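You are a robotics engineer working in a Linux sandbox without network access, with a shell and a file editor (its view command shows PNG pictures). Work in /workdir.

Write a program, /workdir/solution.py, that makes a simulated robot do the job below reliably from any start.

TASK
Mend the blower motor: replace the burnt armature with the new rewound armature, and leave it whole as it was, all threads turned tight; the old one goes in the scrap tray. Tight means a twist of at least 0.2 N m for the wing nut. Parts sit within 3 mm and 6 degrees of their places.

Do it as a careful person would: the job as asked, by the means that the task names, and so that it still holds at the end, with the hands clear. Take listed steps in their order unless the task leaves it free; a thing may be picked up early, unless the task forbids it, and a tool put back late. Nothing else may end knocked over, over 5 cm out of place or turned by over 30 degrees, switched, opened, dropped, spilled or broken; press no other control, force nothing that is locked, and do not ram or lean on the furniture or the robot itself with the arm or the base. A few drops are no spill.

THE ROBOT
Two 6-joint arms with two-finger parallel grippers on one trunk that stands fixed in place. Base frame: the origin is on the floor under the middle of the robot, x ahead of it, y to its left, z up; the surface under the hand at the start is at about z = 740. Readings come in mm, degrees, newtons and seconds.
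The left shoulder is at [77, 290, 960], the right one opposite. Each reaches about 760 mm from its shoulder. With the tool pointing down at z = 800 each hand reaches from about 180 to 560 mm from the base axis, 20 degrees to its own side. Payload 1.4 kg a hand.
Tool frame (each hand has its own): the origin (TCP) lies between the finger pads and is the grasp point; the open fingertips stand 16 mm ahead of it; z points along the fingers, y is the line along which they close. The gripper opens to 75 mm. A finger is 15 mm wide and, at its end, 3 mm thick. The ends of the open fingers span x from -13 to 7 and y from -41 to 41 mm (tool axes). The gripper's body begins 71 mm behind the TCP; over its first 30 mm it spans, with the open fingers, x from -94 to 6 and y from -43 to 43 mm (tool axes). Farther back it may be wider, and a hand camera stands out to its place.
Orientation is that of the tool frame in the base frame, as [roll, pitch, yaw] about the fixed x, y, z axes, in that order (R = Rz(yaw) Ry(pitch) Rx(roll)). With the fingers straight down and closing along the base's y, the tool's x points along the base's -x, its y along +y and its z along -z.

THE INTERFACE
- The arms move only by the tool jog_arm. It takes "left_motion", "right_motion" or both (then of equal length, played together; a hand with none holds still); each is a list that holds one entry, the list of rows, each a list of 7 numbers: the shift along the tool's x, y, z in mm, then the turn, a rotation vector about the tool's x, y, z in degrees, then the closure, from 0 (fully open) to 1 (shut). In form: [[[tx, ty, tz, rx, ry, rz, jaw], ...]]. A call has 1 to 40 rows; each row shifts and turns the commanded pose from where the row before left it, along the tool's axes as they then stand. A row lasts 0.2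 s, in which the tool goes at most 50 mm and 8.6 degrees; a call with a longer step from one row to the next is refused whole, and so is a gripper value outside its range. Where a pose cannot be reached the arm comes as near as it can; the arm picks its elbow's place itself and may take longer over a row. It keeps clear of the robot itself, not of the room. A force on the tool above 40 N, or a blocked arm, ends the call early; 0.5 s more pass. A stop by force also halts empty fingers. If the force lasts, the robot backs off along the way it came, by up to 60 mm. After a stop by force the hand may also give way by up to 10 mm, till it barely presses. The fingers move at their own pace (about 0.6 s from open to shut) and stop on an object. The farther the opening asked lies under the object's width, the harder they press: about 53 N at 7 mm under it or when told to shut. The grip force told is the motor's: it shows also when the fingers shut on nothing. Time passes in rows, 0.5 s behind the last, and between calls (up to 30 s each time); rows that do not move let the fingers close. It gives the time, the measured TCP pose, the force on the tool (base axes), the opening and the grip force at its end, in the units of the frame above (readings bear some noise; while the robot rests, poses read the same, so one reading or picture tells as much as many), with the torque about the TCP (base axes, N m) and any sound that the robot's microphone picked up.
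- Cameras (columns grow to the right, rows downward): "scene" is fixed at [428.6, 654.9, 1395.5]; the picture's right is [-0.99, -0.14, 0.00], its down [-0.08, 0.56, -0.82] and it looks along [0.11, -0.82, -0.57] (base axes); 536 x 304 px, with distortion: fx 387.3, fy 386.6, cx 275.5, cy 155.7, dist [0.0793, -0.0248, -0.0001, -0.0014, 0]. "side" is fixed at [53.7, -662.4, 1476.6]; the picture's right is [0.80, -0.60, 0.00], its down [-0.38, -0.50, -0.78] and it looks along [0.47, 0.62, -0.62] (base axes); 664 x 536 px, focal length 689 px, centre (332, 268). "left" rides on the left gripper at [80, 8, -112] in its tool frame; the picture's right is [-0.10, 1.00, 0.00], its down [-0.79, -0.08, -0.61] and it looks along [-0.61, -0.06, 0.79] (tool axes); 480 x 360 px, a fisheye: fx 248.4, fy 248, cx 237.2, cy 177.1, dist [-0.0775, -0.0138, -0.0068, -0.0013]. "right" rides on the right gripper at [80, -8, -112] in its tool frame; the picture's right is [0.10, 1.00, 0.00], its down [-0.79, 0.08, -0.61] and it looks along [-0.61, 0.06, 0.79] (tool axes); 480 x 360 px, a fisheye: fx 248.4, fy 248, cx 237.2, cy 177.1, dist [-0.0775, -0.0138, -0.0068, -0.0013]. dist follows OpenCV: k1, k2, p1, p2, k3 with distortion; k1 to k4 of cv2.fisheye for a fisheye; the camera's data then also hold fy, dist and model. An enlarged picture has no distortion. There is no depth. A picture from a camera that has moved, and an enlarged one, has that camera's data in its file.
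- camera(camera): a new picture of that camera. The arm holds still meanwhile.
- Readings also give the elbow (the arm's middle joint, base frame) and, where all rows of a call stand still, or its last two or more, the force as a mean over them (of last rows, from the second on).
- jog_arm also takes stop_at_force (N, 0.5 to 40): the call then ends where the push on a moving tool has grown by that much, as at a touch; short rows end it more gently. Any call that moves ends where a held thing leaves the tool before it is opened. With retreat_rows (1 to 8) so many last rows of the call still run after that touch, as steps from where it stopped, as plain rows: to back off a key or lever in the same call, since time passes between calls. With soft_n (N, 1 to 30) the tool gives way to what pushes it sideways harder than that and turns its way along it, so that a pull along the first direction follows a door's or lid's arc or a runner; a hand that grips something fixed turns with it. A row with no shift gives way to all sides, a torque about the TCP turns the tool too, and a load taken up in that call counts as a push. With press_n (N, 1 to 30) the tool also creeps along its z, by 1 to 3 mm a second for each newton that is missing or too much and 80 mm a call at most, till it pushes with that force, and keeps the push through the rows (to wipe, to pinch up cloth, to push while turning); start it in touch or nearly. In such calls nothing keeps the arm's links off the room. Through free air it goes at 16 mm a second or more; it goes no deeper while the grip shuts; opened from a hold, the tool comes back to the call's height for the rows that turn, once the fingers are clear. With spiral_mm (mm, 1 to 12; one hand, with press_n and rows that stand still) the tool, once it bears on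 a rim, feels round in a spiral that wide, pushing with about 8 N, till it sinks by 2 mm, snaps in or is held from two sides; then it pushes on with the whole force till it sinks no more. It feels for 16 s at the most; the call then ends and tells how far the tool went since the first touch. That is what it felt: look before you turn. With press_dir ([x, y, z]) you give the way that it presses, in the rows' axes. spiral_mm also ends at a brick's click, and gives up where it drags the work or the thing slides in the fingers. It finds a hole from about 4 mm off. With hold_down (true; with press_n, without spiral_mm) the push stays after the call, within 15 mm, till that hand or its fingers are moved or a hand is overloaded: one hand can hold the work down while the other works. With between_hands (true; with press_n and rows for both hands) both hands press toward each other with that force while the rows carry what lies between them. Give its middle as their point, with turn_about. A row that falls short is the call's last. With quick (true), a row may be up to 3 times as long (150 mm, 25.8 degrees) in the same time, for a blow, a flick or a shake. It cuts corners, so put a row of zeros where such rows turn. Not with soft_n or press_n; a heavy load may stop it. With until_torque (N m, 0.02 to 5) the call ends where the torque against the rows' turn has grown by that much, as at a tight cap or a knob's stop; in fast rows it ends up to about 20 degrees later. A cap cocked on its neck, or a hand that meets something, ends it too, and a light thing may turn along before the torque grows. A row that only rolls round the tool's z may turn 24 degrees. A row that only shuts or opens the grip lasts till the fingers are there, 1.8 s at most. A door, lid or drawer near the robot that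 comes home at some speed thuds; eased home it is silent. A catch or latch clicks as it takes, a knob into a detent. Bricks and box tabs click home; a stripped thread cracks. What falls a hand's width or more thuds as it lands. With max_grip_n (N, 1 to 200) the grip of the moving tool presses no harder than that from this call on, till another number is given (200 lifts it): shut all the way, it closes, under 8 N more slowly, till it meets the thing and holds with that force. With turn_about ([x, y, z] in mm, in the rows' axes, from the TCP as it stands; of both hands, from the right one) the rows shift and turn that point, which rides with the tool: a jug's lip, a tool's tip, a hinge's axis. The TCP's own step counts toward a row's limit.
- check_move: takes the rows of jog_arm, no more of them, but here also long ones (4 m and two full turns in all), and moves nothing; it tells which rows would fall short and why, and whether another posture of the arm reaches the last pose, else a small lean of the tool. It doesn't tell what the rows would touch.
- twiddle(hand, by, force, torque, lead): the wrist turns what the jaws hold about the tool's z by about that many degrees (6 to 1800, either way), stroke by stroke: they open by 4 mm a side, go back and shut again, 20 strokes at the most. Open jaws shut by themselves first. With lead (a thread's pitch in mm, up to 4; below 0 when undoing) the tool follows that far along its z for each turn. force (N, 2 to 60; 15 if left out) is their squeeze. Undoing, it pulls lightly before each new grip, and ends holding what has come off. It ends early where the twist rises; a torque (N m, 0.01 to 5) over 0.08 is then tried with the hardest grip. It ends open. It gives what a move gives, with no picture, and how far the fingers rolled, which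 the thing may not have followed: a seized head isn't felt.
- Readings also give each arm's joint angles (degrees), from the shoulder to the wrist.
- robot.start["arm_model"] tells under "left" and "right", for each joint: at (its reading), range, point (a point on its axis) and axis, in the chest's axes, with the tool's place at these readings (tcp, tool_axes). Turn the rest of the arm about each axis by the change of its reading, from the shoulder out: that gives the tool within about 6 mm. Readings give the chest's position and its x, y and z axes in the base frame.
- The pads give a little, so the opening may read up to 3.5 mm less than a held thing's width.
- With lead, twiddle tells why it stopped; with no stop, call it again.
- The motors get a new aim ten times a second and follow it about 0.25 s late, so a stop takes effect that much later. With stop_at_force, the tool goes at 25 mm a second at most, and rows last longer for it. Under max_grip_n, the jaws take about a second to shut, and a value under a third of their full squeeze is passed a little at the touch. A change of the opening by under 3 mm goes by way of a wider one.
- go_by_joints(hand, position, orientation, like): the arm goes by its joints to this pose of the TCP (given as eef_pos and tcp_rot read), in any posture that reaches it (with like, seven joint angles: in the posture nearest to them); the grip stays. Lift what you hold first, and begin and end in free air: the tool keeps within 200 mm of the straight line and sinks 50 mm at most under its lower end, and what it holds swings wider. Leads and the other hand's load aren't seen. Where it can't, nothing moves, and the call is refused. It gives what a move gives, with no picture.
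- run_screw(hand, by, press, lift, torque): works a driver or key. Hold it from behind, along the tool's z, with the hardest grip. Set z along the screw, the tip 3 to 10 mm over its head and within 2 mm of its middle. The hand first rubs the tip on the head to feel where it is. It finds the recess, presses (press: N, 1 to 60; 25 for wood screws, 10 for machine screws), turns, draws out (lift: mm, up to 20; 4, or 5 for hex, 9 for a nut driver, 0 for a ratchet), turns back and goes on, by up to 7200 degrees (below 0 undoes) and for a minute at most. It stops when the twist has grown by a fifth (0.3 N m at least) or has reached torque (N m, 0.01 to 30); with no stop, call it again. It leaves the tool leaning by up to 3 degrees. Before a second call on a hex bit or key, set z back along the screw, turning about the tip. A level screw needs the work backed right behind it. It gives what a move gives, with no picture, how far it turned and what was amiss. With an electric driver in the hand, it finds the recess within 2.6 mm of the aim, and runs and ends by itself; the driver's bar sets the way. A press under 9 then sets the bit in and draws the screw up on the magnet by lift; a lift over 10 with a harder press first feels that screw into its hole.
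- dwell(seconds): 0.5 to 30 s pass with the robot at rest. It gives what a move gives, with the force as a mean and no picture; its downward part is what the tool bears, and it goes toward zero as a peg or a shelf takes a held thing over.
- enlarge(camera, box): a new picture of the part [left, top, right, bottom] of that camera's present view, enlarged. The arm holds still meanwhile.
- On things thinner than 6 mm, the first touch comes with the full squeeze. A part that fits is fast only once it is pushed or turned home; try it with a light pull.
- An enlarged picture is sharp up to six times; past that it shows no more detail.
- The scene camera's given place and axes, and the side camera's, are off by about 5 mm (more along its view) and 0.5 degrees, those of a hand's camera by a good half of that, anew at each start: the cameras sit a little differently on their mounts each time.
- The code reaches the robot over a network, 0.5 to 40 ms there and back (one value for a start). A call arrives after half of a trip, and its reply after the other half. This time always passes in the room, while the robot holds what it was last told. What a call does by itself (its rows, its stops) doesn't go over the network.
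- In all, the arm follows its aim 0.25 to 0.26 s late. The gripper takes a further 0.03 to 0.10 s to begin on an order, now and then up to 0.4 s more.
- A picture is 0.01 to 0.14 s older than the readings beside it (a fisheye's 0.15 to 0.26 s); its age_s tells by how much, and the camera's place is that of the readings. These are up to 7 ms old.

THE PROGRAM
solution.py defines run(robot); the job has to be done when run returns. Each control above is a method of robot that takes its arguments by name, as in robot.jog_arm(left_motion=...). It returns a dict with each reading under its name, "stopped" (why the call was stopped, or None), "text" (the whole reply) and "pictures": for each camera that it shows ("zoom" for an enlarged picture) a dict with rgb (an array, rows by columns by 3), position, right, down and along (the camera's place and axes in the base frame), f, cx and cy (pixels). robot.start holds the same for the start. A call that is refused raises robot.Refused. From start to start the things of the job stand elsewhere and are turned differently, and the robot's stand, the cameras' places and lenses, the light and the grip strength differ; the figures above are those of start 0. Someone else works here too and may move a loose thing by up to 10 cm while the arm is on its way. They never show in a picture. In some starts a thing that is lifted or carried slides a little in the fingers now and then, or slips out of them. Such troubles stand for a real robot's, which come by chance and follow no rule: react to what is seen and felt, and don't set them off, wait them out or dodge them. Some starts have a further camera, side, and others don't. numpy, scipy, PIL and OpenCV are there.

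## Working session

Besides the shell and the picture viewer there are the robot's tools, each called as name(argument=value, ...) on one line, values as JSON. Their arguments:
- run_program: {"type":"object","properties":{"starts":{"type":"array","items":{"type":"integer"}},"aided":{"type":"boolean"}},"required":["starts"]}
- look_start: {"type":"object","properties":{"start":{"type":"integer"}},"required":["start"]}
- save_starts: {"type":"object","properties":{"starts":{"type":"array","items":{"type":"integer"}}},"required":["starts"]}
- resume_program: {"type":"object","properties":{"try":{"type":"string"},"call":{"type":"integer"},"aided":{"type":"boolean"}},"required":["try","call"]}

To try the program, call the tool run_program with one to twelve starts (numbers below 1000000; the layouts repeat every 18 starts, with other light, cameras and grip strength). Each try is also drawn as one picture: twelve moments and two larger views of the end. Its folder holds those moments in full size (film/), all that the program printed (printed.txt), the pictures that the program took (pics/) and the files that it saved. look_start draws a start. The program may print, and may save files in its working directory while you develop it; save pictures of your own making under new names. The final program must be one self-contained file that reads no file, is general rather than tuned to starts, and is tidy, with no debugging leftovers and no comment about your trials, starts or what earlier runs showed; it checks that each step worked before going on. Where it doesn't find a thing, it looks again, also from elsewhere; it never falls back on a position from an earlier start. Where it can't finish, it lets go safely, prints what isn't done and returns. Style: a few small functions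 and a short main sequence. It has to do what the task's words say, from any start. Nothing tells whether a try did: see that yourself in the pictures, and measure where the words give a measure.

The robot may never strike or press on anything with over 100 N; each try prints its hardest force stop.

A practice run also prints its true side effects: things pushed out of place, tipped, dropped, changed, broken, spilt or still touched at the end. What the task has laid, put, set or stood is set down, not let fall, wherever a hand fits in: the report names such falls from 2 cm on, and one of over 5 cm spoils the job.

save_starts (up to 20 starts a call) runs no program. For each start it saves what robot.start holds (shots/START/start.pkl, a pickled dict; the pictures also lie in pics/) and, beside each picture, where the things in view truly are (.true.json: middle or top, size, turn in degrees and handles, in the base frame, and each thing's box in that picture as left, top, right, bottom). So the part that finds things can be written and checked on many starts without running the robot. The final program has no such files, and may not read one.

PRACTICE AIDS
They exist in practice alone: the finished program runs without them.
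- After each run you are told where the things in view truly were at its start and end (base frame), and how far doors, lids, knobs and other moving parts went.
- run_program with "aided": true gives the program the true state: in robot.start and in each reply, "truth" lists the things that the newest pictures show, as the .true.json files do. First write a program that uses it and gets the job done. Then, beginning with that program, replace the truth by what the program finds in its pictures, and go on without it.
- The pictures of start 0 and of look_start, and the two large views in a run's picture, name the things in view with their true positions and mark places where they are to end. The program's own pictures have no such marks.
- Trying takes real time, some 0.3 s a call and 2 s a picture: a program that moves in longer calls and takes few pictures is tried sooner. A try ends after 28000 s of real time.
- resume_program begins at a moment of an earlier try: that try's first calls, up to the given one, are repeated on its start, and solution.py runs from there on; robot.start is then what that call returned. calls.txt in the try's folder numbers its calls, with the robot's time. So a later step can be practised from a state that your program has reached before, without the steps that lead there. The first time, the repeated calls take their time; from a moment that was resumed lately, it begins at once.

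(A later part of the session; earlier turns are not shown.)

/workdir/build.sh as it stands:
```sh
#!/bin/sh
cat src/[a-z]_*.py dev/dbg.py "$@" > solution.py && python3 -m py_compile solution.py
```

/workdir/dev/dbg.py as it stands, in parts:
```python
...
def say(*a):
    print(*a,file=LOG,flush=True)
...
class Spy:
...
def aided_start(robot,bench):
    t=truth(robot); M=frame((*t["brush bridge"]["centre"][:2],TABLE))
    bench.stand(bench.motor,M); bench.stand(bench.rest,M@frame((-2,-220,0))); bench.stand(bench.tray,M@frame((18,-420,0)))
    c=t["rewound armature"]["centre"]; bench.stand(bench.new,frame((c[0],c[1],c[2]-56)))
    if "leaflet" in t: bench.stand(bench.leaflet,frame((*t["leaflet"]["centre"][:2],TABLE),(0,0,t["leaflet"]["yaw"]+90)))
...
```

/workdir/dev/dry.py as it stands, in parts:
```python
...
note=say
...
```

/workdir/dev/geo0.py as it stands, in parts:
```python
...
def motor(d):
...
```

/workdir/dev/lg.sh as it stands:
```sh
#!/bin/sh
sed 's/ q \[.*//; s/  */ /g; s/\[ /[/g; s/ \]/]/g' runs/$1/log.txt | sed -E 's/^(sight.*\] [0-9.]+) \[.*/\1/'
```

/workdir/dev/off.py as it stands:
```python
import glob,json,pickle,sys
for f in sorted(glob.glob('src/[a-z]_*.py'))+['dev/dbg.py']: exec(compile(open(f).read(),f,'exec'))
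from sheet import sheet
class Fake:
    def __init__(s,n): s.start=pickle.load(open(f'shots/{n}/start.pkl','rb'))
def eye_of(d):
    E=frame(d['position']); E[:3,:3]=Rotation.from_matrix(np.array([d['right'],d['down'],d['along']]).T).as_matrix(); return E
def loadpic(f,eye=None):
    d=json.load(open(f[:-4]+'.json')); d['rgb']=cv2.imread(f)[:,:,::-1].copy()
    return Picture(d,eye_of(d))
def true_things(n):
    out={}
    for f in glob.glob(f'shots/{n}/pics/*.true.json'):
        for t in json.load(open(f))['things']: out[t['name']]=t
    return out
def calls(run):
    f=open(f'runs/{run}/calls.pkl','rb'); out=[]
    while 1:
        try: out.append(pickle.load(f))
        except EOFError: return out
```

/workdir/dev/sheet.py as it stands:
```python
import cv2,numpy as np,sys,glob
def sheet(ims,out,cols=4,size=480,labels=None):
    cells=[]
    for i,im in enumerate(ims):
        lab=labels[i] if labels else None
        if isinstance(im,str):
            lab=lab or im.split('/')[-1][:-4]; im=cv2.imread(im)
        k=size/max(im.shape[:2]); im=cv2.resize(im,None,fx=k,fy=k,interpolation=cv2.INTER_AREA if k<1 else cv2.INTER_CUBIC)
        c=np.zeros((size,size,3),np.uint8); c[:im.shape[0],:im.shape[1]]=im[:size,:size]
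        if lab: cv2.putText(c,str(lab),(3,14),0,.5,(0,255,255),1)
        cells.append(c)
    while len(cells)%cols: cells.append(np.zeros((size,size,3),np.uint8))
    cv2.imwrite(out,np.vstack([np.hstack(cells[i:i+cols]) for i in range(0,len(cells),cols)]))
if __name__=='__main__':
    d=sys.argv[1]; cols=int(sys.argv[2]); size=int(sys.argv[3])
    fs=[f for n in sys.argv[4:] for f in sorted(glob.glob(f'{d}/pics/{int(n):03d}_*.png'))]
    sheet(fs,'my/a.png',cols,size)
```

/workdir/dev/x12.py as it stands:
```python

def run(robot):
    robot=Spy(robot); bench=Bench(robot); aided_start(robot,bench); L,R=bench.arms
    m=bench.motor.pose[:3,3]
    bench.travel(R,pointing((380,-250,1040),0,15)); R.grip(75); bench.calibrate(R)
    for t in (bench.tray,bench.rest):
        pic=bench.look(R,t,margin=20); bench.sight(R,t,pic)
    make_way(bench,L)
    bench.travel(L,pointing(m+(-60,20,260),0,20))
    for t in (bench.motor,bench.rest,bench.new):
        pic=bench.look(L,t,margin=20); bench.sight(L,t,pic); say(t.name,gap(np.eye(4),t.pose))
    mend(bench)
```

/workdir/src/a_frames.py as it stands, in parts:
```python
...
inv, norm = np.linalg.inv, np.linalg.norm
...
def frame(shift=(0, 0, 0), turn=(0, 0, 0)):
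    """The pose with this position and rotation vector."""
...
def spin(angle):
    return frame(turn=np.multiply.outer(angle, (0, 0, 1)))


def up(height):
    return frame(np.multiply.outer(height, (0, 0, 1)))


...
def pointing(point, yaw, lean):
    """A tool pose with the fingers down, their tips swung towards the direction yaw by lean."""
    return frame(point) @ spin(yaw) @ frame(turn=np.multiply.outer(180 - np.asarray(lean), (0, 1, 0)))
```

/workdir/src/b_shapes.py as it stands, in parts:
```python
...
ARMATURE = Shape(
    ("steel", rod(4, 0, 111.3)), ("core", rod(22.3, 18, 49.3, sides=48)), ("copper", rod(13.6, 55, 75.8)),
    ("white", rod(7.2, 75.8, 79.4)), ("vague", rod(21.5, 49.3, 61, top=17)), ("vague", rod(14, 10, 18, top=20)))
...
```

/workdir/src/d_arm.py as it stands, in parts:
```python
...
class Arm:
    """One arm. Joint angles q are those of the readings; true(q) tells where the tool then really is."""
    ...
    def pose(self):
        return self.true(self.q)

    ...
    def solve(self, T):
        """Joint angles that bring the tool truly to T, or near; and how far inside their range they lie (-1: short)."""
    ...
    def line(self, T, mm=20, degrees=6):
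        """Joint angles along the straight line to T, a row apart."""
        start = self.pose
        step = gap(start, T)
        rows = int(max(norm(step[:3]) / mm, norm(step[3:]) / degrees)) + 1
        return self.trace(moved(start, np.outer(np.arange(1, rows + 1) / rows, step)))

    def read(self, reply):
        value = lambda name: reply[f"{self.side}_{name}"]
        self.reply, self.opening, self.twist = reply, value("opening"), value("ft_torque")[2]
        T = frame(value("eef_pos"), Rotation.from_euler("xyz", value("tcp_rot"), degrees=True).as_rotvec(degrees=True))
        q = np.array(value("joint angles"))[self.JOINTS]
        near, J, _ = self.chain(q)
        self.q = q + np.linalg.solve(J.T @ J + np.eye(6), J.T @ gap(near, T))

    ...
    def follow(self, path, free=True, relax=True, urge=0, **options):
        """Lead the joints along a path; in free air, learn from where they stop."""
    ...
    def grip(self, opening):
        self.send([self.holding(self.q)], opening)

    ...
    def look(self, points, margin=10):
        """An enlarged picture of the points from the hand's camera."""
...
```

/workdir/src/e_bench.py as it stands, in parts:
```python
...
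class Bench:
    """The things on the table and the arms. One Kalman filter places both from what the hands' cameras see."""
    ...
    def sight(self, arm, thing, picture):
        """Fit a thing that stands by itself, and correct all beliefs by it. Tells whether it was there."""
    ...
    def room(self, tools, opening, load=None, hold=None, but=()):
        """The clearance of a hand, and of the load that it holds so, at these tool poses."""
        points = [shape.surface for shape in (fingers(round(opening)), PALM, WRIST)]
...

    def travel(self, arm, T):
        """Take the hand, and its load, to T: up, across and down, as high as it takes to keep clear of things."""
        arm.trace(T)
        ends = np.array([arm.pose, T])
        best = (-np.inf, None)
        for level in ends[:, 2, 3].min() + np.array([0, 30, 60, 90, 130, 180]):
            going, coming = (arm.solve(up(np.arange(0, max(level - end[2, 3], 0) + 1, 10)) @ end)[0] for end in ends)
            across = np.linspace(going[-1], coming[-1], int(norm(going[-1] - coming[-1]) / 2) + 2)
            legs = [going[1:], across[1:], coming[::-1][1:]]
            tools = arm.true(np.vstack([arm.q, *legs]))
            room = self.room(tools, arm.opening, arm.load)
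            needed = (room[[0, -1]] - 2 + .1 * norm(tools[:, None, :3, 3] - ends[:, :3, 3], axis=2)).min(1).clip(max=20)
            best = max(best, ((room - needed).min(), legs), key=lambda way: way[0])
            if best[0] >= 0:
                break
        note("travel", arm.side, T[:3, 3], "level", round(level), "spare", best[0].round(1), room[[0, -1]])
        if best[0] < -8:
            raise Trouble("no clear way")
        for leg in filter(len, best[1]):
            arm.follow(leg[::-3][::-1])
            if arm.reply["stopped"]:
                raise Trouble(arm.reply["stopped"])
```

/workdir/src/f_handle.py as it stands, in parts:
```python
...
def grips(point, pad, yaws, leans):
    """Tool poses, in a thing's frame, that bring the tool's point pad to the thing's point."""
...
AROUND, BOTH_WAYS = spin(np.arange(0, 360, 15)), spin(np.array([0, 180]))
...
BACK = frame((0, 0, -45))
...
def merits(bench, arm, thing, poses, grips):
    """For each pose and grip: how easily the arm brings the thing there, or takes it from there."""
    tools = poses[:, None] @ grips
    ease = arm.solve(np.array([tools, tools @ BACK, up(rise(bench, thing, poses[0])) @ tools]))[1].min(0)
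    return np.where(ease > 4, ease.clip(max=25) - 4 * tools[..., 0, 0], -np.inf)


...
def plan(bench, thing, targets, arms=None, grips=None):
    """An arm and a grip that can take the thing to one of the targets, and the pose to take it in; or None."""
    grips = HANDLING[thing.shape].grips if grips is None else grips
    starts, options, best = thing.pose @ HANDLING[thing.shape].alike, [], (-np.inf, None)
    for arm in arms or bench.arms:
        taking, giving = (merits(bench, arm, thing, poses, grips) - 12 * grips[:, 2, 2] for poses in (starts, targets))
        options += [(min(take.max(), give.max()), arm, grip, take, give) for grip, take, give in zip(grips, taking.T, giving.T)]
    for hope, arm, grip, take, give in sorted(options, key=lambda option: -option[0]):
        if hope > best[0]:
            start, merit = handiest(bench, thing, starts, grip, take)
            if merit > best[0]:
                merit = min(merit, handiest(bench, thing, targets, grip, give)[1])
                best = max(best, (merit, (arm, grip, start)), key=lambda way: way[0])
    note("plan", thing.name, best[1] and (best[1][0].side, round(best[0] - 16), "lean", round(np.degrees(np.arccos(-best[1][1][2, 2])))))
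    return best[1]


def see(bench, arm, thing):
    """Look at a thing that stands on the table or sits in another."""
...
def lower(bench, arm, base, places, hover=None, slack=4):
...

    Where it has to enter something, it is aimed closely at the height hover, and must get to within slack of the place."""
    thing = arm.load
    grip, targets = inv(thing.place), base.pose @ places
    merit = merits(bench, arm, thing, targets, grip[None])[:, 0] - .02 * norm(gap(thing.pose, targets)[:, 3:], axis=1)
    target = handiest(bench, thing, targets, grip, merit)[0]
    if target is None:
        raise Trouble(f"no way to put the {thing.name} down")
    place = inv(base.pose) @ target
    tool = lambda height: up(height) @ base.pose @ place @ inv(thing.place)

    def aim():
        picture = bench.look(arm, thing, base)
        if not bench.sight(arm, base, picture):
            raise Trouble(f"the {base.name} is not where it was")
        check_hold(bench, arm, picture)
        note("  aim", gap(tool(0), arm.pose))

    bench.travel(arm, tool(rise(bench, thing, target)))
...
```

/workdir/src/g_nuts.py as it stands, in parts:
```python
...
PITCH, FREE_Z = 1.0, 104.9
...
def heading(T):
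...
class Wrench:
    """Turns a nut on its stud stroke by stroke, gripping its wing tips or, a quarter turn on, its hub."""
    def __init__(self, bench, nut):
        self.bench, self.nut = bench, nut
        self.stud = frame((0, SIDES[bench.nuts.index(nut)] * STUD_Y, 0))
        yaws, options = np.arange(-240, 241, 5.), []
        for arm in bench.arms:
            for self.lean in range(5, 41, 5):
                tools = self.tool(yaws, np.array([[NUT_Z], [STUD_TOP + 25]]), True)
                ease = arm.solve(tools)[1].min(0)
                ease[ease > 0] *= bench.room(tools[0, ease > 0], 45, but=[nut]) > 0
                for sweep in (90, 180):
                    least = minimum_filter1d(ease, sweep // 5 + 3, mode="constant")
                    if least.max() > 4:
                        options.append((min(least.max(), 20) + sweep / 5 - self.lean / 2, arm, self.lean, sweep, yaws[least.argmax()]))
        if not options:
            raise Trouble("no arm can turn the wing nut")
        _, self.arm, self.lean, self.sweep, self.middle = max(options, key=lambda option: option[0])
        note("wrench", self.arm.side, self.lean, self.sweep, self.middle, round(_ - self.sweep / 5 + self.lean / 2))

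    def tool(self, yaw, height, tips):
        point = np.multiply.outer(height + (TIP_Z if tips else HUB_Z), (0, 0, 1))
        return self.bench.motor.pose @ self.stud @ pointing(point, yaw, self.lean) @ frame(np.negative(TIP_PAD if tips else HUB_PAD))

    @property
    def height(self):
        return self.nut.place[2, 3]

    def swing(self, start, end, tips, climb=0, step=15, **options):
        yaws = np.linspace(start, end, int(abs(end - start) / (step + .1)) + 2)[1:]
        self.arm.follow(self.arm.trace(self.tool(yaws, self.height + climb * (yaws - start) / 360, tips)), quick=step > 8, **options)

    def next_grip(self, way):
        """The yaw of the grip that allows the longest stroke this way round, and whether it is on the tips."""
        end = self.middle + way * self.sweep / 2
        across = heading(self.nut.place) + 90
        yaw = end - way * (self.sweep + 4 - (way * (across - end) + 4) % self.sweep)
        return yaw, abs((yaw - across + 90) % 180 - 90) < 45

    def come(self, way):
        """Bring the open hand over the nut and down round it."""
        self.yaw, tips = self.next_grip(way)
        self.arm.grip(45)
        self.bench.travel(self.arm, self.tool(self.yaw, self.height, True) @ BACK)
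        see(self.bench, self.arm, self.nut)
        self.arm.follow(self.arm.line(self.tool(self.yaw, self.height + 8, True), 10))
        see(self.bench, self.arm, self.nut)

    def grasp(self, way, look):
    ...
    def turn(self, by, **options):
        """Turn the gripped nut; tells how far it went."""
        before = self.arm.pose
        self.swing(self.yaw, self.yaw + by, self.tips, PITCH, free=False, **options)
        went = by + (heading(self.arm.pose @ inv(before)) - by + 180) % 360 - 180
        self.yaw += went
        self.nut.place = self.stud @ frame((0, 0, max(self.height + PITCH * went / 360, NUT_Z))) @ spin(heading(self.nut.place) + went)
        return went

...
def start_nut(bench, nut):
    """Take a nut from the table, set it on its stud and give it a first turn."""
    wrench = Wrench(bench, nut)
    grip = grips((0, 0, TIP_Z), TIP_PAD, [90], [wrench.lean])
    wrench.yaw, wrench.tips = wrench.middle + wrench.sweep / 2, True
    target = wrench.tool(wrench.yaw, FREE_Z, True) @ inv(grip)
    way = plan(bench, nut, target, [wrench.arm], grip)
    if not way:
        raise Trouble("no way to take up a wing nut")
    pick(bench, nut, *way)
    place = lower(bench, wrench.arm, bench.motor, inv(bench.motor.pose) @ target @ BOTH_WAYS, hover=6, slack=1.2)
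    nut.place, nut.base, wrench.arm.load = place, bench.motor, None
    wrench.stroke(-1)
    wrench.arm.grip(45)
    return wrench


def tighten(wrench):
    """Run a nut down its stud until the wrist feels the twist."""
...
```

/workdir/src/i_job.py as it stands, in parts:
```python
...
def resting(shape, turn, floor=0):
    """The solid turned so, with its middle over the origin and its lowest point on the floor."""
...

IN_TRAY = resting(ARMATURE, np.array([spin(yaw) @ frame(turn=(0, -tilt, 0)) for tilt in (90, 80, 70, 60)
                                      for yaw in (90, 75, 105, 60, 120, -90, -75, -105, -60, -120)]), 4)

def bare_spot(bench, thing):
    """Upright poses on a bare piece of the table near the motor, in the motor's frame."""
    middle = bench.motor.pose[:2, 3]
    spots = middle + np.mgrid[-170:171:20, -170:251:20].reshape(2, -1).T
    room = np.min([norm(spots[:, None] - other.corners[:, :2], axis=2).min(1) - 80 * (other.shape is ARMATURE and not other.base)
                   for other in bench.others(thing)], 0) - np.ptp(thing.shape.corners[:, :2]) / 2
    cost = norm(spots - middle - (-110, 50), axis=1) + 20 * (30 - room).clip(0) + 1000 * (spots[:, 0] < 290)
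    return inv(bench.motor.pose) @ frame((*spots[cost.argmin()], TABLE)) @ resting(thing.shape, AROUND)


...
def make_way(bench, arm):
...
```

```bash
cd /workdir; python3 - <<'EOF'
s=open('src/f_handle.py').read()
s=s.replace("ease.clip(max=25) - 4 * tools[..., 0, 0], -np.inf)","ease.clip(max=25) - 12 * tools[..., 2, 2] - 4 * tools[..., 0, 0], -np.inf)")
s=s.replace("(merits(bench, arm, thing, poses, grips) - 12 * grips[:, 2, 2] for poses","(merits(bench, arm, thing, poses, grips) for poses")
open('src/f_handle.py','w').write(s)
s=open('src/i_job.py').read()
a=s.index("IN_TRAY ="); b=s.index("def bare_spot")
s=s[:a]+'''IN_TRAY = resting(ARMATURE, np.array([spin(yaw) @ frame(turn=(tilt, 0, 0)) @ spin(roll) for tilt in (80, 60, -60, -80)
                                      for yaw in range(-40, 41, 20) for roll in range(0, 360, 45)]), 4)


'''+s[b:]
open('src/i_job.py','w').write(s)
s=open('src/f_handle.py').read()
s=s.replace('''    place = inv(base.pose) @ target
''','''    place = inv(base.pose) @ target
    note("lower", thing.name, "tool z", (target @ grip)[:3, 2], "y", (target @ grip)[:3, 1], "axis", target[:3, 2])
''')
open('src/f_handle.py','w').write(s)
EOF
export PYTHONPATH=$PYTHONPATH:dev; (V=plan,lower python3 dev/dry.py dev/x12.py 0 1 3 5  > /tmp/d1.txt 2>&1 &  V=plan,travel,lower python3 dev/dry.py dev/x12.py 7 > /tmp/d2.txt 2>&1; wait); grep -v "wing nut\|bridge" /tmp/d1.txt; tail -12 /tmp/d2.txt
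```

```text
0
    plan burnt armature ('right', 21, 'lean', 40)
    plan burnt armature ('right', 21, 'lean', 40)
    lower burnt armature tool z [ 0.28 -0.57 -0.78] y [-0.54  0.57 -0.61] axis [0.3  0.81 0.5 ]
  FAILED Trouble('no clear way') [('run', 12), ('mend', 82), ('scrap', 58), ('lower', 130), ('travel', 119)]
    {'pics': 34, 'calls': 183, 'rows': 1545.0} 13 s
1
    plan burnt armature ('left', 18, 'lean', 20)
    plan burnt armature ('left', 18, 'lean', 20)
    lower burnt armature tool z [ 0.34 -0.81 -0.47] y [-0.    0.5  -0.87] axis [0.   0.87 0.5 ]
    plan new armature ('left', 24, 'lean', 20)
    lower new armature tool z [ 0.34  0.   -0.94] y [-0.  1.  0.] axis [0. 0. 1.]
    {'pics': 74, 'calls': 455, 'rows': 3438.5} 18 s
3
    plan burnt armature ('right', 20, 'lean', 40)
    plan burnt armature ('right', 20, 'lean', 40)
    lower burnt armature tool z [ 0.28 -0.57 -0.78] y [-0.54  0.57 -0.61] axis [0.3  0.81 0.5 ]
  FAILED Trouble('no clear way') [('run', 12), ('mend', 82), ('scrap', 58), ('lower', 130), ('travel', 119)]
    {'pics': 31, 'calls': 141, 'rows': 1368.0} 8 s
5
    plan burnt armature ('right', 19, 'lean', 50)
    plan burnt armature ('right', 19, 'lean', 50)
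    lower burnt armature tool z [ 0.23  0.57 -0.79] y [0.32 0.72 0.61] axis [ 0.56 -0.66  0.5 ]
  FAILED Trouble('no clear way') [('run', 12), ('mend', 82), ('scrap', 58), ('lower', 130), ('travel', 119)]
    {'pics': 31, 'calls': 140, 'rows': 1369.5} 10 s
    plan brush bridge ('left', 24, 'lean', 20)
    travel left [478.87 120.   900.16] level 807 spare 0.7 [25.   23.22]
    lower brush bridge tool z [ 0.34  0.   -0.94] y [-0.  1. -0.] axis [0. 0. 1.]
    travel left [344.32 270.02 802.88] level 893 spare 1.4 [18.7 20. ]
    plan burnt armature ('right', 21, 'lean', 40)
    plan burnt armature ('right', 21, 'lean', 40)
    travel left [ 270.  300. 1020.] level 825 spare 5.0 [25. 25.]
    travel right [466.94 102.64 888.37] level 888 spare 2.7 [25.   22.67]
    lower burnt armature tool z [ 0.28  0.57 -0.78] y [0.55 0.57 0.61] axis [ 0.3  -0.81  0.5 ]
    travel right [ 524.81 -338.67  829.83] level 1010 spare -11.1 [17.28 19.55]
  FAILED Trouble('no clear way') [('run', 12), ('mend', 82), ('scrap', 58), ('lower', 130), ('travel', 119)]
    {'pics': 34, 'calls': 184, 'rows': 1556.5} 14 s
```

```bash
cd /workdir; python3 - <<'EOF'
s=open('src/e_bench.py').read()
s=s.replace('''            best = max(best, ((room - needed).min(), legs), key=lambda way: way[0])
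''','''            best = max(best, ((room - needed).min(), legs), key=lambda way: way[0])
            note("level", level, [len(l) for l in legs], (room - needed).argmin(), (room - needed).min(), tools[(room - needed).argmin(), :3, 3], room[(room - needed).argmin()])
''')
open('src/e_bench.py','w').write(s)
EOF
export PYTHONPATH=$PYTHONPATH:dev; V=plan,travel,lower,level python3 dev/dry.py dev/x12.py 7 | tail -10; sed -i '/note("level"/d' src/e_bench.py
```

```text
    lower burnt armature tool z [ 0.28  0.57 -0.78] y [0.55 0.57 0.61] axis [ 0.3  -0.81  0.5 ]
    level 829.832507870333 [0, 43, 0] 22 -50.30522864559123 [ 565.61 -130.65  846.82] -30.305228645591228
    level 859.832507870333 [0, 43, 3] 24 -50.548889477223426 [ 563.47 -152.76  860.15] -30.548889477223426
    level 889.832507870333 [0, 44, 6] 22 -44.8666339085521 [ 562.13 -125.94  878.53] -24.866633908552103
    level 919.832507870333 [0, 44, 9] 24 -43.441898842638395 [ 561.1  -147.35  893.9 ] -23.441898842638395
    level 959.832507870333 [4, 44, 13] 28 -37.67850301572546 [ 561.67 -147.24  934.2 ] -17.67850301572546
    level 1009.832507870333 [9, 42, 18] 33 -11.114845729004799 [ 542.2  -162.07  953.88] 8.885154270995201
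    travel right [ 524.81 -338.67  829.83] level 1010 spare -11.1 [17.28 19.55]
  FAILED Trouble('no clear way') [('run', 12), ('mend', 82), ('scrap', 58), ('lower', 130), ('travel', 120)]
    {'pics': 34, 'calls': 184, 'rows': 1556.5} 10 s
```

```bash
cd /workdir; sed -i 's/for level in ends\[:, 2, 3\].min() + np.array(\[0, 30, 60, 90, 130, 180\]):/for level in np.arange(min(*ends[:, 2, 3], 1040), 1080, 35):/' src/e_bench.py
export PYTHONPATH=$PYTHONPATH:dev; (V=plan,travel python3 dev/dry.py dev/x12.py 0 1 2 3 4 5 6 7 8 > /tmp/d1.txt 2>&1 &  V=plan,travel python3 dev/dry.py dev/x12.py 9 10 11 12 13 14 15 16 17 > /tmp/d2.txt 2>&1; wait); cat /tmp/d1.txt /tmp/d2.txt | grep "^[0-9]\|FAIL\|spare -\|armature" | uniq
```

```text
0
    plan burnt armature ('right', 21, 'lean', 40)
    travel right [ 524.75 -311.26  829.76] level 1075 spare -6.0 [17.28 19.78]
    plan new armature ('left', 21, 'lean', 40)
1
    plan burnt armature ('left', 18, 'lean', 20)
    plan new armature ('left', 24, 'lean', 20)
2
    plan burnt armature ('right', 21, 'lean', 40)
    travel right [ 524.75 -311.26  829.76] level 1075 spare -6.0 [17.28 19.78]
    plan new armature ('left', 24, 'lean', 20)
    travel left [493.93  70.01 920.46] level 1075 spare -3.9 [20.   17.28]
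3
    plan burnt armature ('right', 20, 'lean', 40)
    travel right [ 474.81 -211.31  829.82] level 1075 spare -10.1 [17.28 19.78]
  FAILED Trouble('no clear way') [('run', 12), ('mend', 82), ('scrap', 58), ('lower', 130), ('travel', 119)]
4
    plan burnt armature ('right', 21, 'lean', 40)
    travel right [ 524.75 -311.26  829.76] level 1075 spare -6.0 [17.28 19.78]
    plan new armature ('left', 21, 'lean', 40)
5
    plan burnt armature ('right', 19, 'lean', 50)
    travel right [ 535.99 -282.43  834.98] level 1080 spare -9.8 [17.28 16.36]
  FAILED Trouble('no clear way') [('run', 12), ('mend', 82), ('scrap', 58), ('lower', 130), ('travel', 119)]
6
    plan burnt armature ('right', 19, 'lean', 50)
    travel right [ 535.99 -282.43  834.98] level 1080 spare -15.4 [17.28 16.36]
  FAILED Trouble('no clear way') [('run', 12), ('mend', 82), ('scrap', 58), ('lower', 130), ('travel', 119)]
7
    plan burnt armature ('right', 21, 'lean', 40)
    travel right [ 524.81 -338.67  829.83] level 1075 spare -14.3 [17.28 19.55]
  FAILED Trouble('no clear way') [('run', 12), ('mend', 82), ('scrap', 58), ('lower', 130), ('travel', 119)]
8
    plan burnt armature ('left', 21, 'lean', 40)
    plan new armature ('left', 21, 'lean', 40)
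9
    plan burnt armature ('right', 21, 'lean', 40)
    travel right [ 524.81 -338.67  829.83] level 1075 spare -28.7 [17.28 19.55]
  FAILED Trouble('no clear way') [('run', 12), ('mend', 82), ('scrap', 58), ('lower', 130), ('travel', 119)]
10
    plan burnt armature ('left', 19, 'lean', 50)
    travel left [ 523.55 -162.26  829.89] level 1075 spare -20.5 [17.28 19.78]
  FAILED Trouble('no clear way') [('run', 12), ('mend', 82), ('scrap', 58), ('lower', 130), ('travel', 119)]
11
    plan burnt armature ('left', 21, 'lean', 40)
    plan new armature ('left', 23, 'lean', 30)
12
    plan burnt armature ('left', 19, 'lean', 50)
    plan new armature ('left', 23, 'lean', 30)
13
    plan burnt armature ('left', 19, 'lean', 50)
    travel left [ 523.55 -162.26  829.89] level 1075 spare -20.4 [17.28 19.78]
  FAILED Trouble('no clear way') [('run', 12), ('mend', 82), ('scrap', 58), ('lower', 130), ('travel', 119)]
14
    plan burnt armature ('right', 21, 'lean', 40)
    travel right [ 524.68 -261.19  829.69] level 1075 spare -5.3 [17.28 19.78]
    plan new armature ('left', 24, 'lean', 20)
15
    plan burnt armature ('right', 20, 'lean', 40)
    travel right [ 474.81 -211.31  829.82] level 1075 spare -10.4 [17.28 19.78]
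  FAILED Trouble('no clear way') [('run', 12), ('mend', 82), ('scrap', 58), ('lower', 130), ('travel', 119)]
16
    plan burnt armature ('left', 21, 'lean', 40)
    plan new armature ('left', 25, 'lean', 10)
17
    plan burnt armature ('right', 19, 'lean', 50)
    travel right [ 535.99 -282.43  834.98] level 1080 spare -9.8 [17.28 16.36]
  FAILED Trouble('no clear way') [('run', 12), ('mend', 82), ('scrap', 58), ('lower', 130), ('travel', 119)]
```

```bash
cd /workdir; python3 - <<'EOF'
s=open('src/e_bench.py').read()
s=s.replace('''            best = max(best, ((room - needed).min(), legs), key=lambda way: way[0])
''','''            best = max(best, ((room - needed).min(), legs), key=lambda way: way[0])
            note("level", level, [len(l) for l in legs], (room - needed).argmin(), (room - needed).min(), tools[(room - needed).argmin(), :3, 3], room[(room - needed).argmin()], going[-1].round(), coming[-1].round())
''')
open('src/e_bench.py','w').write(s)
EOF
export PYTHONPATH=$PYTHONPATH:dev; V=plan,travel,lower,level python3 dev/dry.py dev/x12.py 3 | tail -11|cut -c1-200; sed -i '/note("level"/d' src/e_bench.py; python3 -c "
exec(open('dev/off.py').read()); print(Arm(Fake(3),'right').range)"
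```

```text
    level 829.8165188385377 [0, 28, 0] 3 -23.988872252868703 [461.06 126.9  899.65] -4.004789932006801 [51. 53. 48. 39. 94.  5.] [ 27.  51.  77.  54. 129. -12.]
    level 864.8165188385377 [0, 29, 3] 3 -24.61534994543813 [459.99 127.69 903.58] -4.886893121138719 [51. 53. 48. 39. 94.  5.] [ 27.  48.  74.  59. 129. -12.]
    level 899.8165188385377 [0, 29, 7] 3 -23.703432903546947 [459.44 127.07 907.92] -4.070785051377371 [51. 53. 48. 39. 94.  5.] [ 27.  45.  70.  66. 129. -12.]
    level 934.8165188385377 [1, 30, 10] 4 -23.07412959560199 [458.8  128.21 920.34] -3.709929246481501 [51. 53. 45. 42. 94.  5.] [ 27.  44.  65.  72. 129. -12.]
    level 969.8165188385377 [5, 31, 14] 8 -10.425992856579342 [458.82 129.99 961.  ] 9.574007143420658 [51. 58. 26. 56. 94.  5.] [ 27.  44.  56.  81. 129. -12.]
    level 1004.8165188385377 [8, 30, 17] 7 -10.118730361692325 [415.16 131.05 890.56] 9.881269638307675 [51. 72. 21. 75. 94.  5.] [ 27.  46.  46.  87. 129. -12.]
    level 1039.8165188385378 [12, 26, 21] 7 -10.118730361692325 [415.16 131.05 890.56] 9.881269638307675 [51. 73. 21. 87. 94.  5.] [ 27.  53.  23.  87. 129. -12.]
    level 1074.8165188385378 [15, 24, 24] 15 -21.012158034396066 [358.32  59.9  821.29] -1.0121580343960659 [51. 75. 21. 87. 94.  5.] [ 27.  61.  21.  87. 129. -12.]
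    travel right [ 474.81 -211.31  829.82] level 1075 spare -10.1 [17.28 19.78]
  FAILED Trouble('no clear way') [('run', 12), ('mend', 82), ('scrap', 58), ('lower', 130), ('travel', 120)]
    {'pics': 31, 'calls': 139, 'rows': 1358.0} 11 s
[[-148.  173.]
 [ -88.  118.]
 [  20.  175.]
 [ -88.   88.]
 [   2.  178.]
 [-118.  118.]]
```

```bash
cd /workdir; python3 - <<'EOF'
s=open('src/e_bench.py').read()
s=s.replace("going, coming = (arm.solve(up(np.arange(0, max(level - end[2, 3], 0) + 1, 10)) @ end)[0] for end in ends)","going, coming = (arm.climb(end, level) for end in ends)")
open('src/e_bench.py','w').write(s)
s=open('src/d_arm.py').read()
s=s.replace('''    def read(self, reply):''','''    def climb(self, T, level):
        """Joint angles that raise the tool from T to a level: straight up while it can, then from the shoulder."""
        path, ease = self.solve(up(np.arange(0, max(level - T[2, 3], 0) + 1, 10)) @ T)
        for i in np.flatnonzero(np.minimum.accumulate(ease[1:]) < 3):
            path[i + 1] = path[i] - (0, 1.1, 0, 0, 0, 0)
        return path

    def read(self, reply):''')
open('src/d_arm.py','w').write(s)
EOF
export PYTHONPATH=$PYTHONPATH:dev; (V=plan,travel python3 dev/dry.py dev/x12.py 0 1 2 3 4 5 6 7 8 > /tmp/d1.txt 2>&1 &  V=plan,travel python3 dev/dry.py dev/x12.py 9 10 11 12 13 14 15 16 17 > /tmp/d2.txt 2>&1; wait); cat /tmp/d1.txt /tmp/d2.txt | grep "^[0-9]\|FAIL\|spare -" | uniq; ./build.sh dev/x12.py
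```

```text
0
1
2
3
4
5
6
7
8
9
10
11
12
13
14
15
16
17
```

run_program(starts=[0,1,3,7], aided=true)

```text
start 0: the program ran to its end; ended at 1009 s after 658 calls; force stops 0; side effects: none; picture: runs/025_start0/film.png
truly, at the start (base frame, mm): rewound armature middle [634.0, 115.0, 796.0], turned 174.0 degrees; brush bridge middle [497.0, 70.0, 831.0], turned -90.0 degrees; wing nut middle [497.0, 116.0, 848.0], turned -90.0 degrees; wing nut middle [497.0, 24.0, 848.0], turned -90.0 degrees; burnt armature middle [497.0, 70.0, 806.0], turned -90.0 degrees; scrap top [515.0, -350.0, 744.0], turned -90.0 degrees
truly, at the end (base frame, mm): rewound armature middle [497.0, 70.0, 806.0], turned 174.0 degrees; brush bridge middle [496.0, 70.0, 831.0], turned -90.0 degrees; wing nut middle [497.0, 116.0, 848.0], turned -103.0 degrees; wing nut middle [497.0, 24.0, 848.0], turned -118.0 degrees; burnt armature middle [523.0, -340.0, 767.0], turned -23.0 degrees; scrap top [515.0, -350.0, 744.0], turned -90.0 degrees; scrap tray middle [515.0, -350.0, 755.0], turned -90.0 degrees

start 1: the program ran to its end; ended at 1017 s after 658 calls; force stops 0; side effects: none; picture: runs/025_start1/film.png
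truly, at the start (base frame, mm): rewound armature middle [447.0, 308.0, 796.0], turned -38.0 degrees; brush bridge middle [547.0, 220.0, 831.0], turned -90.0 degrees; wing nut middle [547.0, 266.0, 848.0], turned -90.0 degrees; wing nut middle [547.0, 174.0, 848.0], turned -90.0 degrees; burnt armature middle [547.0, 220.0, 806.0], turned -90.0 degrees; scrap top [565.0, -200.0, 744.0], turned -90.0 degrees; scrap tray middle [565.0, -200.0, 755.0], turned -90.0 degrees
truly, at the end (base frame, mm): rewound armature middle [547.0, 220.0, 806.0], turned -37.0 degrees; brush bridge middle [546.0, 220.0, 831.0], turned -90.0 degrees; wing nut middle [547.0, 266.0, 848.0], turned -88.0 degrees; wing nut middle [547.0, 174.0, 848.0], turned -103.0 degrees; burnt armature middle [560.0, -186.0, 767.0], turned 118.0 degrees; scrap top [565.0, -200.0, 744.0], turned -90.0 degrees; scrap tray middle [565.0, -200.0, 755.0], turned -90.0 degrees

start 3: the program ran to its end; ended at 781 s after 439 calls; force stops 0; side effects: none; picture: runs/025_start3/film.png
truly, at the start (base frame, mm): rewound armature middle [549.0, 120.0, 796.0], turned 142.0 degrees; brush bridge middle [447.0, 170.0, 831.0], turned -90.0 degrees; wing nut middle [447.0, 216.0, 848.0], turned -90.0 degrees; wing nut middle [447.0, 124.0, 848.0], turned -90.0 degrees; burnt armature middle [447.0, 170.0, 806.0], turned -90.0 degrees; scrap top [465.0, -250.0, 744.0], turned -90.0 degrees; scrap tray middle [465.0, -250.0, 755.0], turned -90.0 degrees
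truly, at the end (base frame, mm): rewound armature middle [447.0, 170.0, 806.0], turned 142.0 degrees; brush bridge middle [447.0, 171.0, 831.0], turned -90.0 degrees; wing nut middle [447.0, 216.0, 848.0], turned -56.0 degrees; wing nut middle [447.0, 124.0, 848.0], turned -70.0 degrees; burnt armature middle [472.0, -239.0, 767.0], turned -18.0 degrees; scrap top [465.0, -250.0, 744.0], turned -90.0 degrees; scrap tray middle [465.0, -250.0, 755.0], turned -90.0 degrees

start 7: the program crashed; ended at 483 s after 281 calls; force stops 0; side effects: none; picture: runs/025_start7/film.png
truly, at the start (base frame, mm): rewound armature middle [552.0, -124.0, 796.0], turned 157.0 degrees; brush bridge middle [497.0, 120.0, 831.0], turned -90.0 degrees; wing nut middle [497.0, 166.0, 848.0], turned -90.0 degrees; wing nut middle [497.0, 74.0, 848.0], turned -90.0 degrees; burnt armature middle [497.0, 120.0, 806.0], turned -90.0 degrees; scrap top [515.0, -300.0, 744.0], turned -90.0 degrees; scrap tray middle [515.0, -300.0, 755.0], turned -90.0 degrees
truly, at the end (base frame, mm): rewound armature middle [497.0, 120.0, 806.0], turned -177.0 degrees; brush bridge middle [497.0, 119.0, 831.0], turned -90.0 degrees; wing nut middle [346.0, 131.0, 749.0], turned -76.0 degrees; wing nut middle [566.0, 108.0, 747.0], turned -163.0 degrees; burnt armature middle [521.0, -318.0, 767.0], turned -162.0 degrees; scrap top [515.0, -301.0, 744.0], turned -90.0 degrees; leaflet middle [702.0, 169.0, 873.0], turned -90.0 degrees; scrap tray middle [515.0, -301.0, 755.0], turned -90.0 degrees
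Traceback (most recent call last):
  File "solution.py", line 1061, in run
    mend(bench)
    ~~~~^^^^^^^
  File "solution.py", line 987, in mend
    tighten(start_nut(bench, nut))
    ~~~~~~~^^^^^^^^^^^^^^^^^^^^^^^
  File "solution.py", line 883, in tighten
    wrench.grasp(-1, look=count % 4 == 0)
    ~~~~~~~~~~~~^^^^^^^^^^^^^^^^^^^^^^^^^
  File "solution.py", line 809, in grasp
    self.swing(self.yaw, yaw, self.tips)
    ~~~~~~~~~~^^^^^^^^^^^^^^^^^^^^^^^^^^
  File "solution.py", line 788, in swing
    self.arm.follow(self.arm.trace(self.tool(yaws, self.height + climb * (yaws - start) / 360, tips)), quick=step > 8, **options)
                    ~~~~~~~~~~~~~~^^^^^^^^^^^^^^^^^^^^^^^^^^^^^^^^^^^^^^^^^^^^^^^^^^^^^^^^^^^^^^^^^^^
  File "solution.py", line 378, in trace
    raise Trouble(f"the {self.side} arm cannot follow a path")
<run_path>.Trouble: the left arm cannot follow a path
```

View /workdir/runs/025_start0/film.png

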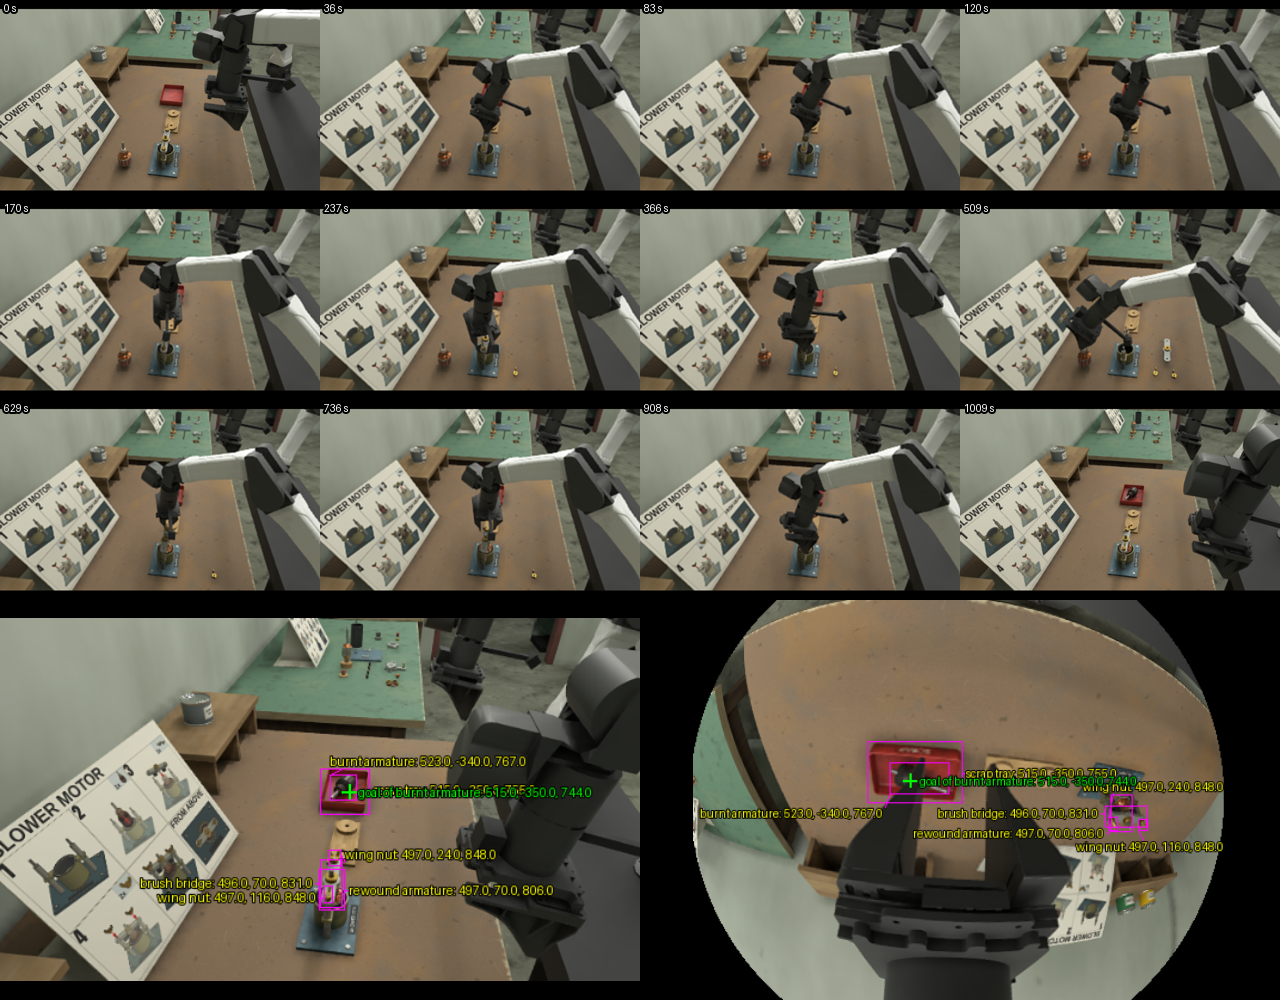

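```bash
cd /workdir; sh dev/lg.sh 025_start7 | tail -42 | cut -c1-200; grep -h "twists" runs/025_start[013]/log.txt | cut -c1-150 | tail -22
```

```text
travel right [270. -300. 1020.] level 881 spare 2.0 [16.58 40.]
travel left [370.91 273.3 826.38] level 826 spare 17.9 [40. 37.89]
sight brush bridge [0.15 0.09 -0.13 -0. -0. 0.01] 0.81
sight brush bridge [0.19 -0.12 0.24 0.08 -0.06 0.07] 0.83
#237 417s at grip at [383.14 273.65 782.99] [0.57 0.44 0.07 0.02 -0.12 0.01] F [0.7, 0.2, 0.3] M [-0.02, 0.04, -0.01] o 40.5 0.1
#238 418s shut at [383.64 273.66 783.47] [1.08 0.45 0.56 0.01 -0.17 0.11] F [0.9, 0.3, 0.3] M [0.0, -0.04, -0.02] o 20.4 57.1
#239 420s lifted at [381.9 273.73 802.16] [-1.75 0.08 -1.32 0.02 0.36 0.] F [0.9, 0.4, -0.2] M [0.02, 0.04, -0.04] o 20.4 56.9
refine brush bridge [-0.97 0.38 0.01 0.05 -1.58 0.23] 0.81 place [6.95 -0.05 26.71 -0.16 -166.4 0.09]
lower brush bridge tool z [0.23 -0. -0.97] y [-0. 1. -0.] axis [0. 0. 1.]
travel left [497.07 125.02 923.78] level 907 spare 0.8 [18.38 18.68]
sight motor [-0.46 -1.62 0.23 -0.11 0.13 -0.31] 0.88
refine brush bridge [-0.21 -0.01 0.15 -0.01 -0.09 0.] 0.86 place [7.07 -0.07 26.52 -0.17 -166.5 0.09]
 aim [0.64 0.2 65.03 -0.03 -0.28 0.13]
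sight motor [0.57 -0.59 0.49 0. -0.24 0.01] 0.87
refine brush bridge [0.17 0.07 -0.14 -0.02 0.06 0.07] 0.79 place [6.97 -0.01 26.68 -0.27 -166.43 0.07]
 aim [-0.52 0.76 34.62 0.18 0.43 0.16]
#251 435s hover at [497.71 124.03 896.01] [0.6 -0.8 37.25 -0.1 -0.21 0.1] F [1.9, -1.1, -0.3] M [0.03, 0.02, -0.03] o 20.4 56.8
#252 438s down at [496.21 125.35 857.14] [-0.9 0.52 -1.61 0.08 -0.16 0.21] F [-1.5, -0.1, 2.4] M [-0.09, 0.05, 0.0] o 20.4 56.8
#253 440s opened at [496.22 125.34 857.83] F [1.6, -0.1, 0.2] M [0.02, -0.03, 0.03] o 40.5 0.0
sight motor [-1.05 0.31 -0.35 0.04 0.19 0.] 0.88
refine brush bridge [0.07 -0.67 -0.56 -0.02 -0.26 -0.08] 0.83 place [0.07 -0.67 90.44 -0.02 -0.26 -0.08]
DUMP bridge2.pkl 255
wrench left 10 180 -30.0 8
plan wing nut ('left', 3, 'lean', 10)
travel left [374.9 168.87 806.52] level 877 spare 2.2 [23.35 25.81]
sight wing nut [-0.34 1.89 0.57 0.04 -0.28 0.17] 0.84
sight wing nut [0.15 0.63 -0.29 0.03 -0.15 0.07] 0.81
#262 452s at grip at [383.13 170.39 762.36] [0.65 -0.8 0.12 0.14 0.06 0.] F [0.0, -0.3, -0.7] M [0.01, 0.01, 0.0] o 48.5 0.1
#263 453s shut at [383.04 170.49 762.29] [0.56 -0.7 0.05 0.21 0.11 0.01] F [-0.9, 0.5, 0.4] M [0.02, -0.01, 0.0] o 30.4 57.4
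#264 455s lifted at [382.19 170.98 780.46] [-0.85 0.49 -1.82 -0.02 0.15 0.04] F [-2.4, 0.7, -0.9] M [-0.02, -0.04, -0.01] o 30.4 56.5
refine wing nut [-0. -0.62 0.45 -1.51 -0.86 0.34] 0.82 place [1.11 -0.5 21.83 122.62 -123.7 -12.3]
lower wing nut tool z [-0.06 -0.16 -0.99] y [0.87 -0.5 0.03] axis [0. 0. 1.]
travel left [497.93 81.13 886.85] level 920 spare 2.0 [9.25 17.41]
sight motor [-0.21 -0.69 0.63 -0.03 0.5 -0.28] 0.85
refine wing nut [-0.09 -0.26 -0.28 -0.15 0.07 0.02] 0.89 place [0.83 -0.46 22.16 122.68 -123.81 -12.11]
 aim [0.79 2.29 14.72 -0.01 0. 0.43]
sight motor [1.2 -1.11 0.72 -0.16 -0.34 0.07] 0.86
refine wing nut [-0.06 -0.18 -0.16 0.11 -0.04 -0.11] 0.95 place [0.71 -0.44 22.34 122.74 -123.64 -12.26]
 aim [-1.75 1.58 6.28 0.38 0.19 -0.13]
#278 475s hover at [497.25 81.61 873.22] [-0.82 0.1 5.93 0.11 0.09 -0.02] F [-3.8, 1.7, -1.4] M [0.02, -0.04, -0.01] o 30.4 57.2
#279 476s down at [497.63 82.11 865.02] [-0.44 0.6 -2.27 0.18 0.01 0.05] F [2.5, -1.0, 3.9] M [-0.02, 0.03, -0.01] o 30.4 56.9
 !! 281 jog_arm ['heard: thud']
twists [0] 102.94
twists [0] 102.44
twists [0] 102.0
twists [0] 101.5
twists [0] 101.0
twists [0] 100.5
twists [0] 99.97
twists [ 0.   -0.01  0.01  0.06  0.03  0.02  0.04  0.05  0.06  0.05  0.05] 99.46
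twists [0.   0.08 0.04 0.14 0.01 0.07 0.04 0.04 0.   0.06] 99.0
twists [0.   0.19 0.33 0.32 0.38 0.41 0.38 0.39 0.42 0.44] 99.0
twists [0] 103.85
twists [0] 103.35
twists [0] 102.85
twists [0] 102.35
twists [0] 101.84
twists [0] 101.34
twists [0] 100.84
twists [0] 100.34
twists [0] 99.87
twists [0.   0.06 0.08 0.05 0.06 0.03 0.03 0.04 0.05 0.06] 99.36
twists [0.   0.05 0.06 0.03 0.07 0.07 0.05 0.06 0.02 0.05] 99.0
twists [0.   0.16 0.3  0.36 0.37 0.34 0.41 0.4  0.41 0.42 0.42] 99.0
```

```bash
cd /workdir; python3 - <<'EOF'
s=open('src/g_nuts.py').read()
s=s.replace('''    def swing(self, start, end, tips, climb=0, step=15, **options):
        yaws = np.linspace(start, end, int(abs(end - start) / (step + .1)) + 2)[1:]
''','''    @property
    def yaw(self):
        return self.middle + (heading(inv(self.bench.motor.pose) @ self.arm.pose) - self.middle) % 360 - 180

    def swing(self, end, tips, climb=0, step=15, **options):
        start = self.yaw
        yaws = np.linspace(start, end, int(abs(end - start) / (step + .5)) + 2)[1:]
''')
s=s.replace('''        self.yaw, tips = self.next_grip(way)
        self.arm.grip(45)
        self.bench.travel(self.arm, self.tool(self.yaw, self.height, True) @ BACK)
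        see(self.bench, self.arm, self.nut)
        self.arm.follow(self.arm.line(self.tool(self.yaw, self.height + 8, True), 10))
''','''        yaw = self.next_grip(way)[0]
        self.arm.grip(45)
        self.bench.travel(self.arm, self.tool(yaw, self.height, True) @ BACK)
        see(self.bench, self.arm, self.nut)
        self.arm.follow(self.arm.line(self.tool(yaw, self.height + 8, True), 10))
''')
s=s.replace('''        self.swing(self.yaw, yaw, self.tips)
        self.yaw = yaw
''','''        self.swing(yaw, self.tips)
''')
s=s.replace('''        before = self.arm.pose
        self.swing(self.yaw, self.yaw + by, self.tips, PITCH, free=False, **options)
        went = by + (heading(self.arm.pose @ inv(before)) - by + 180) % 360 - 180
        self.yaw += went
''','''        before = self.yaw
        self.swing(before + by, self.tips, PITCH, free=False, **options)
        went = self.yaw - before
''')
s=s.replace('''    wrench.yaw, wrench.tips = wrench.middle + wrench.sweep / 2, True
    target = wrench.tool(wrench.yaw, FREE_Z, True) @ inv(grip)
''','''    target = wrench.tool(wrench.middle + wrench.sweep / 2, FREE_Z, True) @ inv(grip)
''')
s=s.replace("@ target @ BOTH_WAYS, hover","@ target, hover")
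s=s.replace("        self.bench, self.nut = bench, nut\n","        self.bench, self.nut, self.tips = bench, nut, True\n")
open('src/g_nuts.py','w').write(s)
EOF
cat > dev/x13.py <<'EOF'

def run(robot):
    robot=Spy(robot); bench=Bench(robot); aided_start(robot,bench); L,R=bench.arms
    m=bench.motor.pose[:3,3]
    make_way(bench,L)
    bench.travel(L,pointing(m+(-60,20,260),0,20))
    pic=bench.look(L,bench.motor,margin=20); bench.sight(L,bench.motor,pic)
    nut=bench.nuts[1]; w=Wrench(bench,nut); w.come(1)
    def loosen():
        out=[]; total=0
        for k in range(3):
            w.grasp(1,True)
            while w.yaw<w.middle+w.sweep/2-3 and total<100:
                total+=w.turn(5,step=5,relax=False); out.append(f"{total:.0f}:{L.twist:.2f}")
            L.grip(45); out.append("|")
            if total>=100: break
        say("LOOSEN",*out)
    loosen(); tighten(w); say("HEAD",heading(nut.place)); w.come(1); loosen()
EOF
./build.sh dev/x13.py
```

```text
(no output)
```

run_program(starts=[1,3], aided=true)

```text
start 1: the program ran to its end; ended at 111 s after 98 calls; force stops 0; side effects: none; picture: runs/026_start1/film.png
truly, at the start (base frame, mm): rewound armature middle [447.0, 308.0, 796.0], turned -38.0 degrees; brush bridge middle [547.0, 220.0, 831.0], turned -90.0 degrees; wing nut middle [547.0, 266.0, 848.0], turned -90.0 degrees; wing nut middle [547.0, 174.0, 848.0], turned -90.0 degrees; burnt armature middle [547.0, 220.0, 806.0], turned -90.0 degrees; scrap top [565.0, -200.0, 744.0], turned -90.0 degrees; scrap tray middle [565.0, -200.0, 755.0], turned -90.0 degrees
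truly, at the end (base frame, mm): rewound armature middle [447.0, 308.0, 796.0], turned -38.0 degrees; brush bridge middle [547.0, 220.0, 831.0], turned -90.0 degrees; wing nut middle [547.0, 266.0, 848.0], turned -23.0 degrees; wing nut middle [547.0, 174.0, 848.0], turned -90.0 degrees; burnt armature middle [547.0, 220.0, 806.0], turned -90.0 degrees; scrap top [565.0, -200.0, 744.0], turned -90.0 degrees; leaflet middle [769.0, 24.0, 873.0], turned -93.0 degrees; scrap tray middle [565.0, -200.0, 755.0], turned -90.0 degrees

start 3: the program ran to its end; ended at 108 s after 98 calls; force stops 0; side effects: none; picture: runs/026_start3/film.png
truly, at the start (base frame, mm): rewound armature middle [549.0, 120.0, 796.0], turned 142.0 degrees; brush bridge middle [447.0, 170.0, 831.0], turned -90.0 degrees; wing nut middle [447.0, 216.0, 848.0], turned -90.0 degrees; wing nut middle [447.0, 124.0, 848.0], turned -90.0 degrees; burnt armature middle [447.0, 170.0, 806.0], turned -90.0 degrees; scrap top [465.0, -250.0, 744.0], turned -90.0 degrees; scrap tray middle [465.0, -250.0, 755.0], turned -90.0 degrees
truly, at the end (base frame, mm): rewound armature middle [549.0, 120.0, 796.0], turned 142.0 degrees; brush bridge middle [447.0, 170.0, 831.0], turned -90.0 degrees; wing nut middle [447.0, 216.0, 848.0], turned -22.0 degrees; wing nut middle [447.0, 124.0, 848.0], turned -90.0 degrees; burnt armature middle [447.0, 170.0, 806.0], turned -90.0 degrees; scrap top [465.0, -250.0, 744.0], turned -90.0 degrees; scrap tray middle [465.0, -250.0, 755.0], turned -90.0 degrees; leaflet middle [769.0, 48.0, 873.0], turned -85.0 degrees
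```

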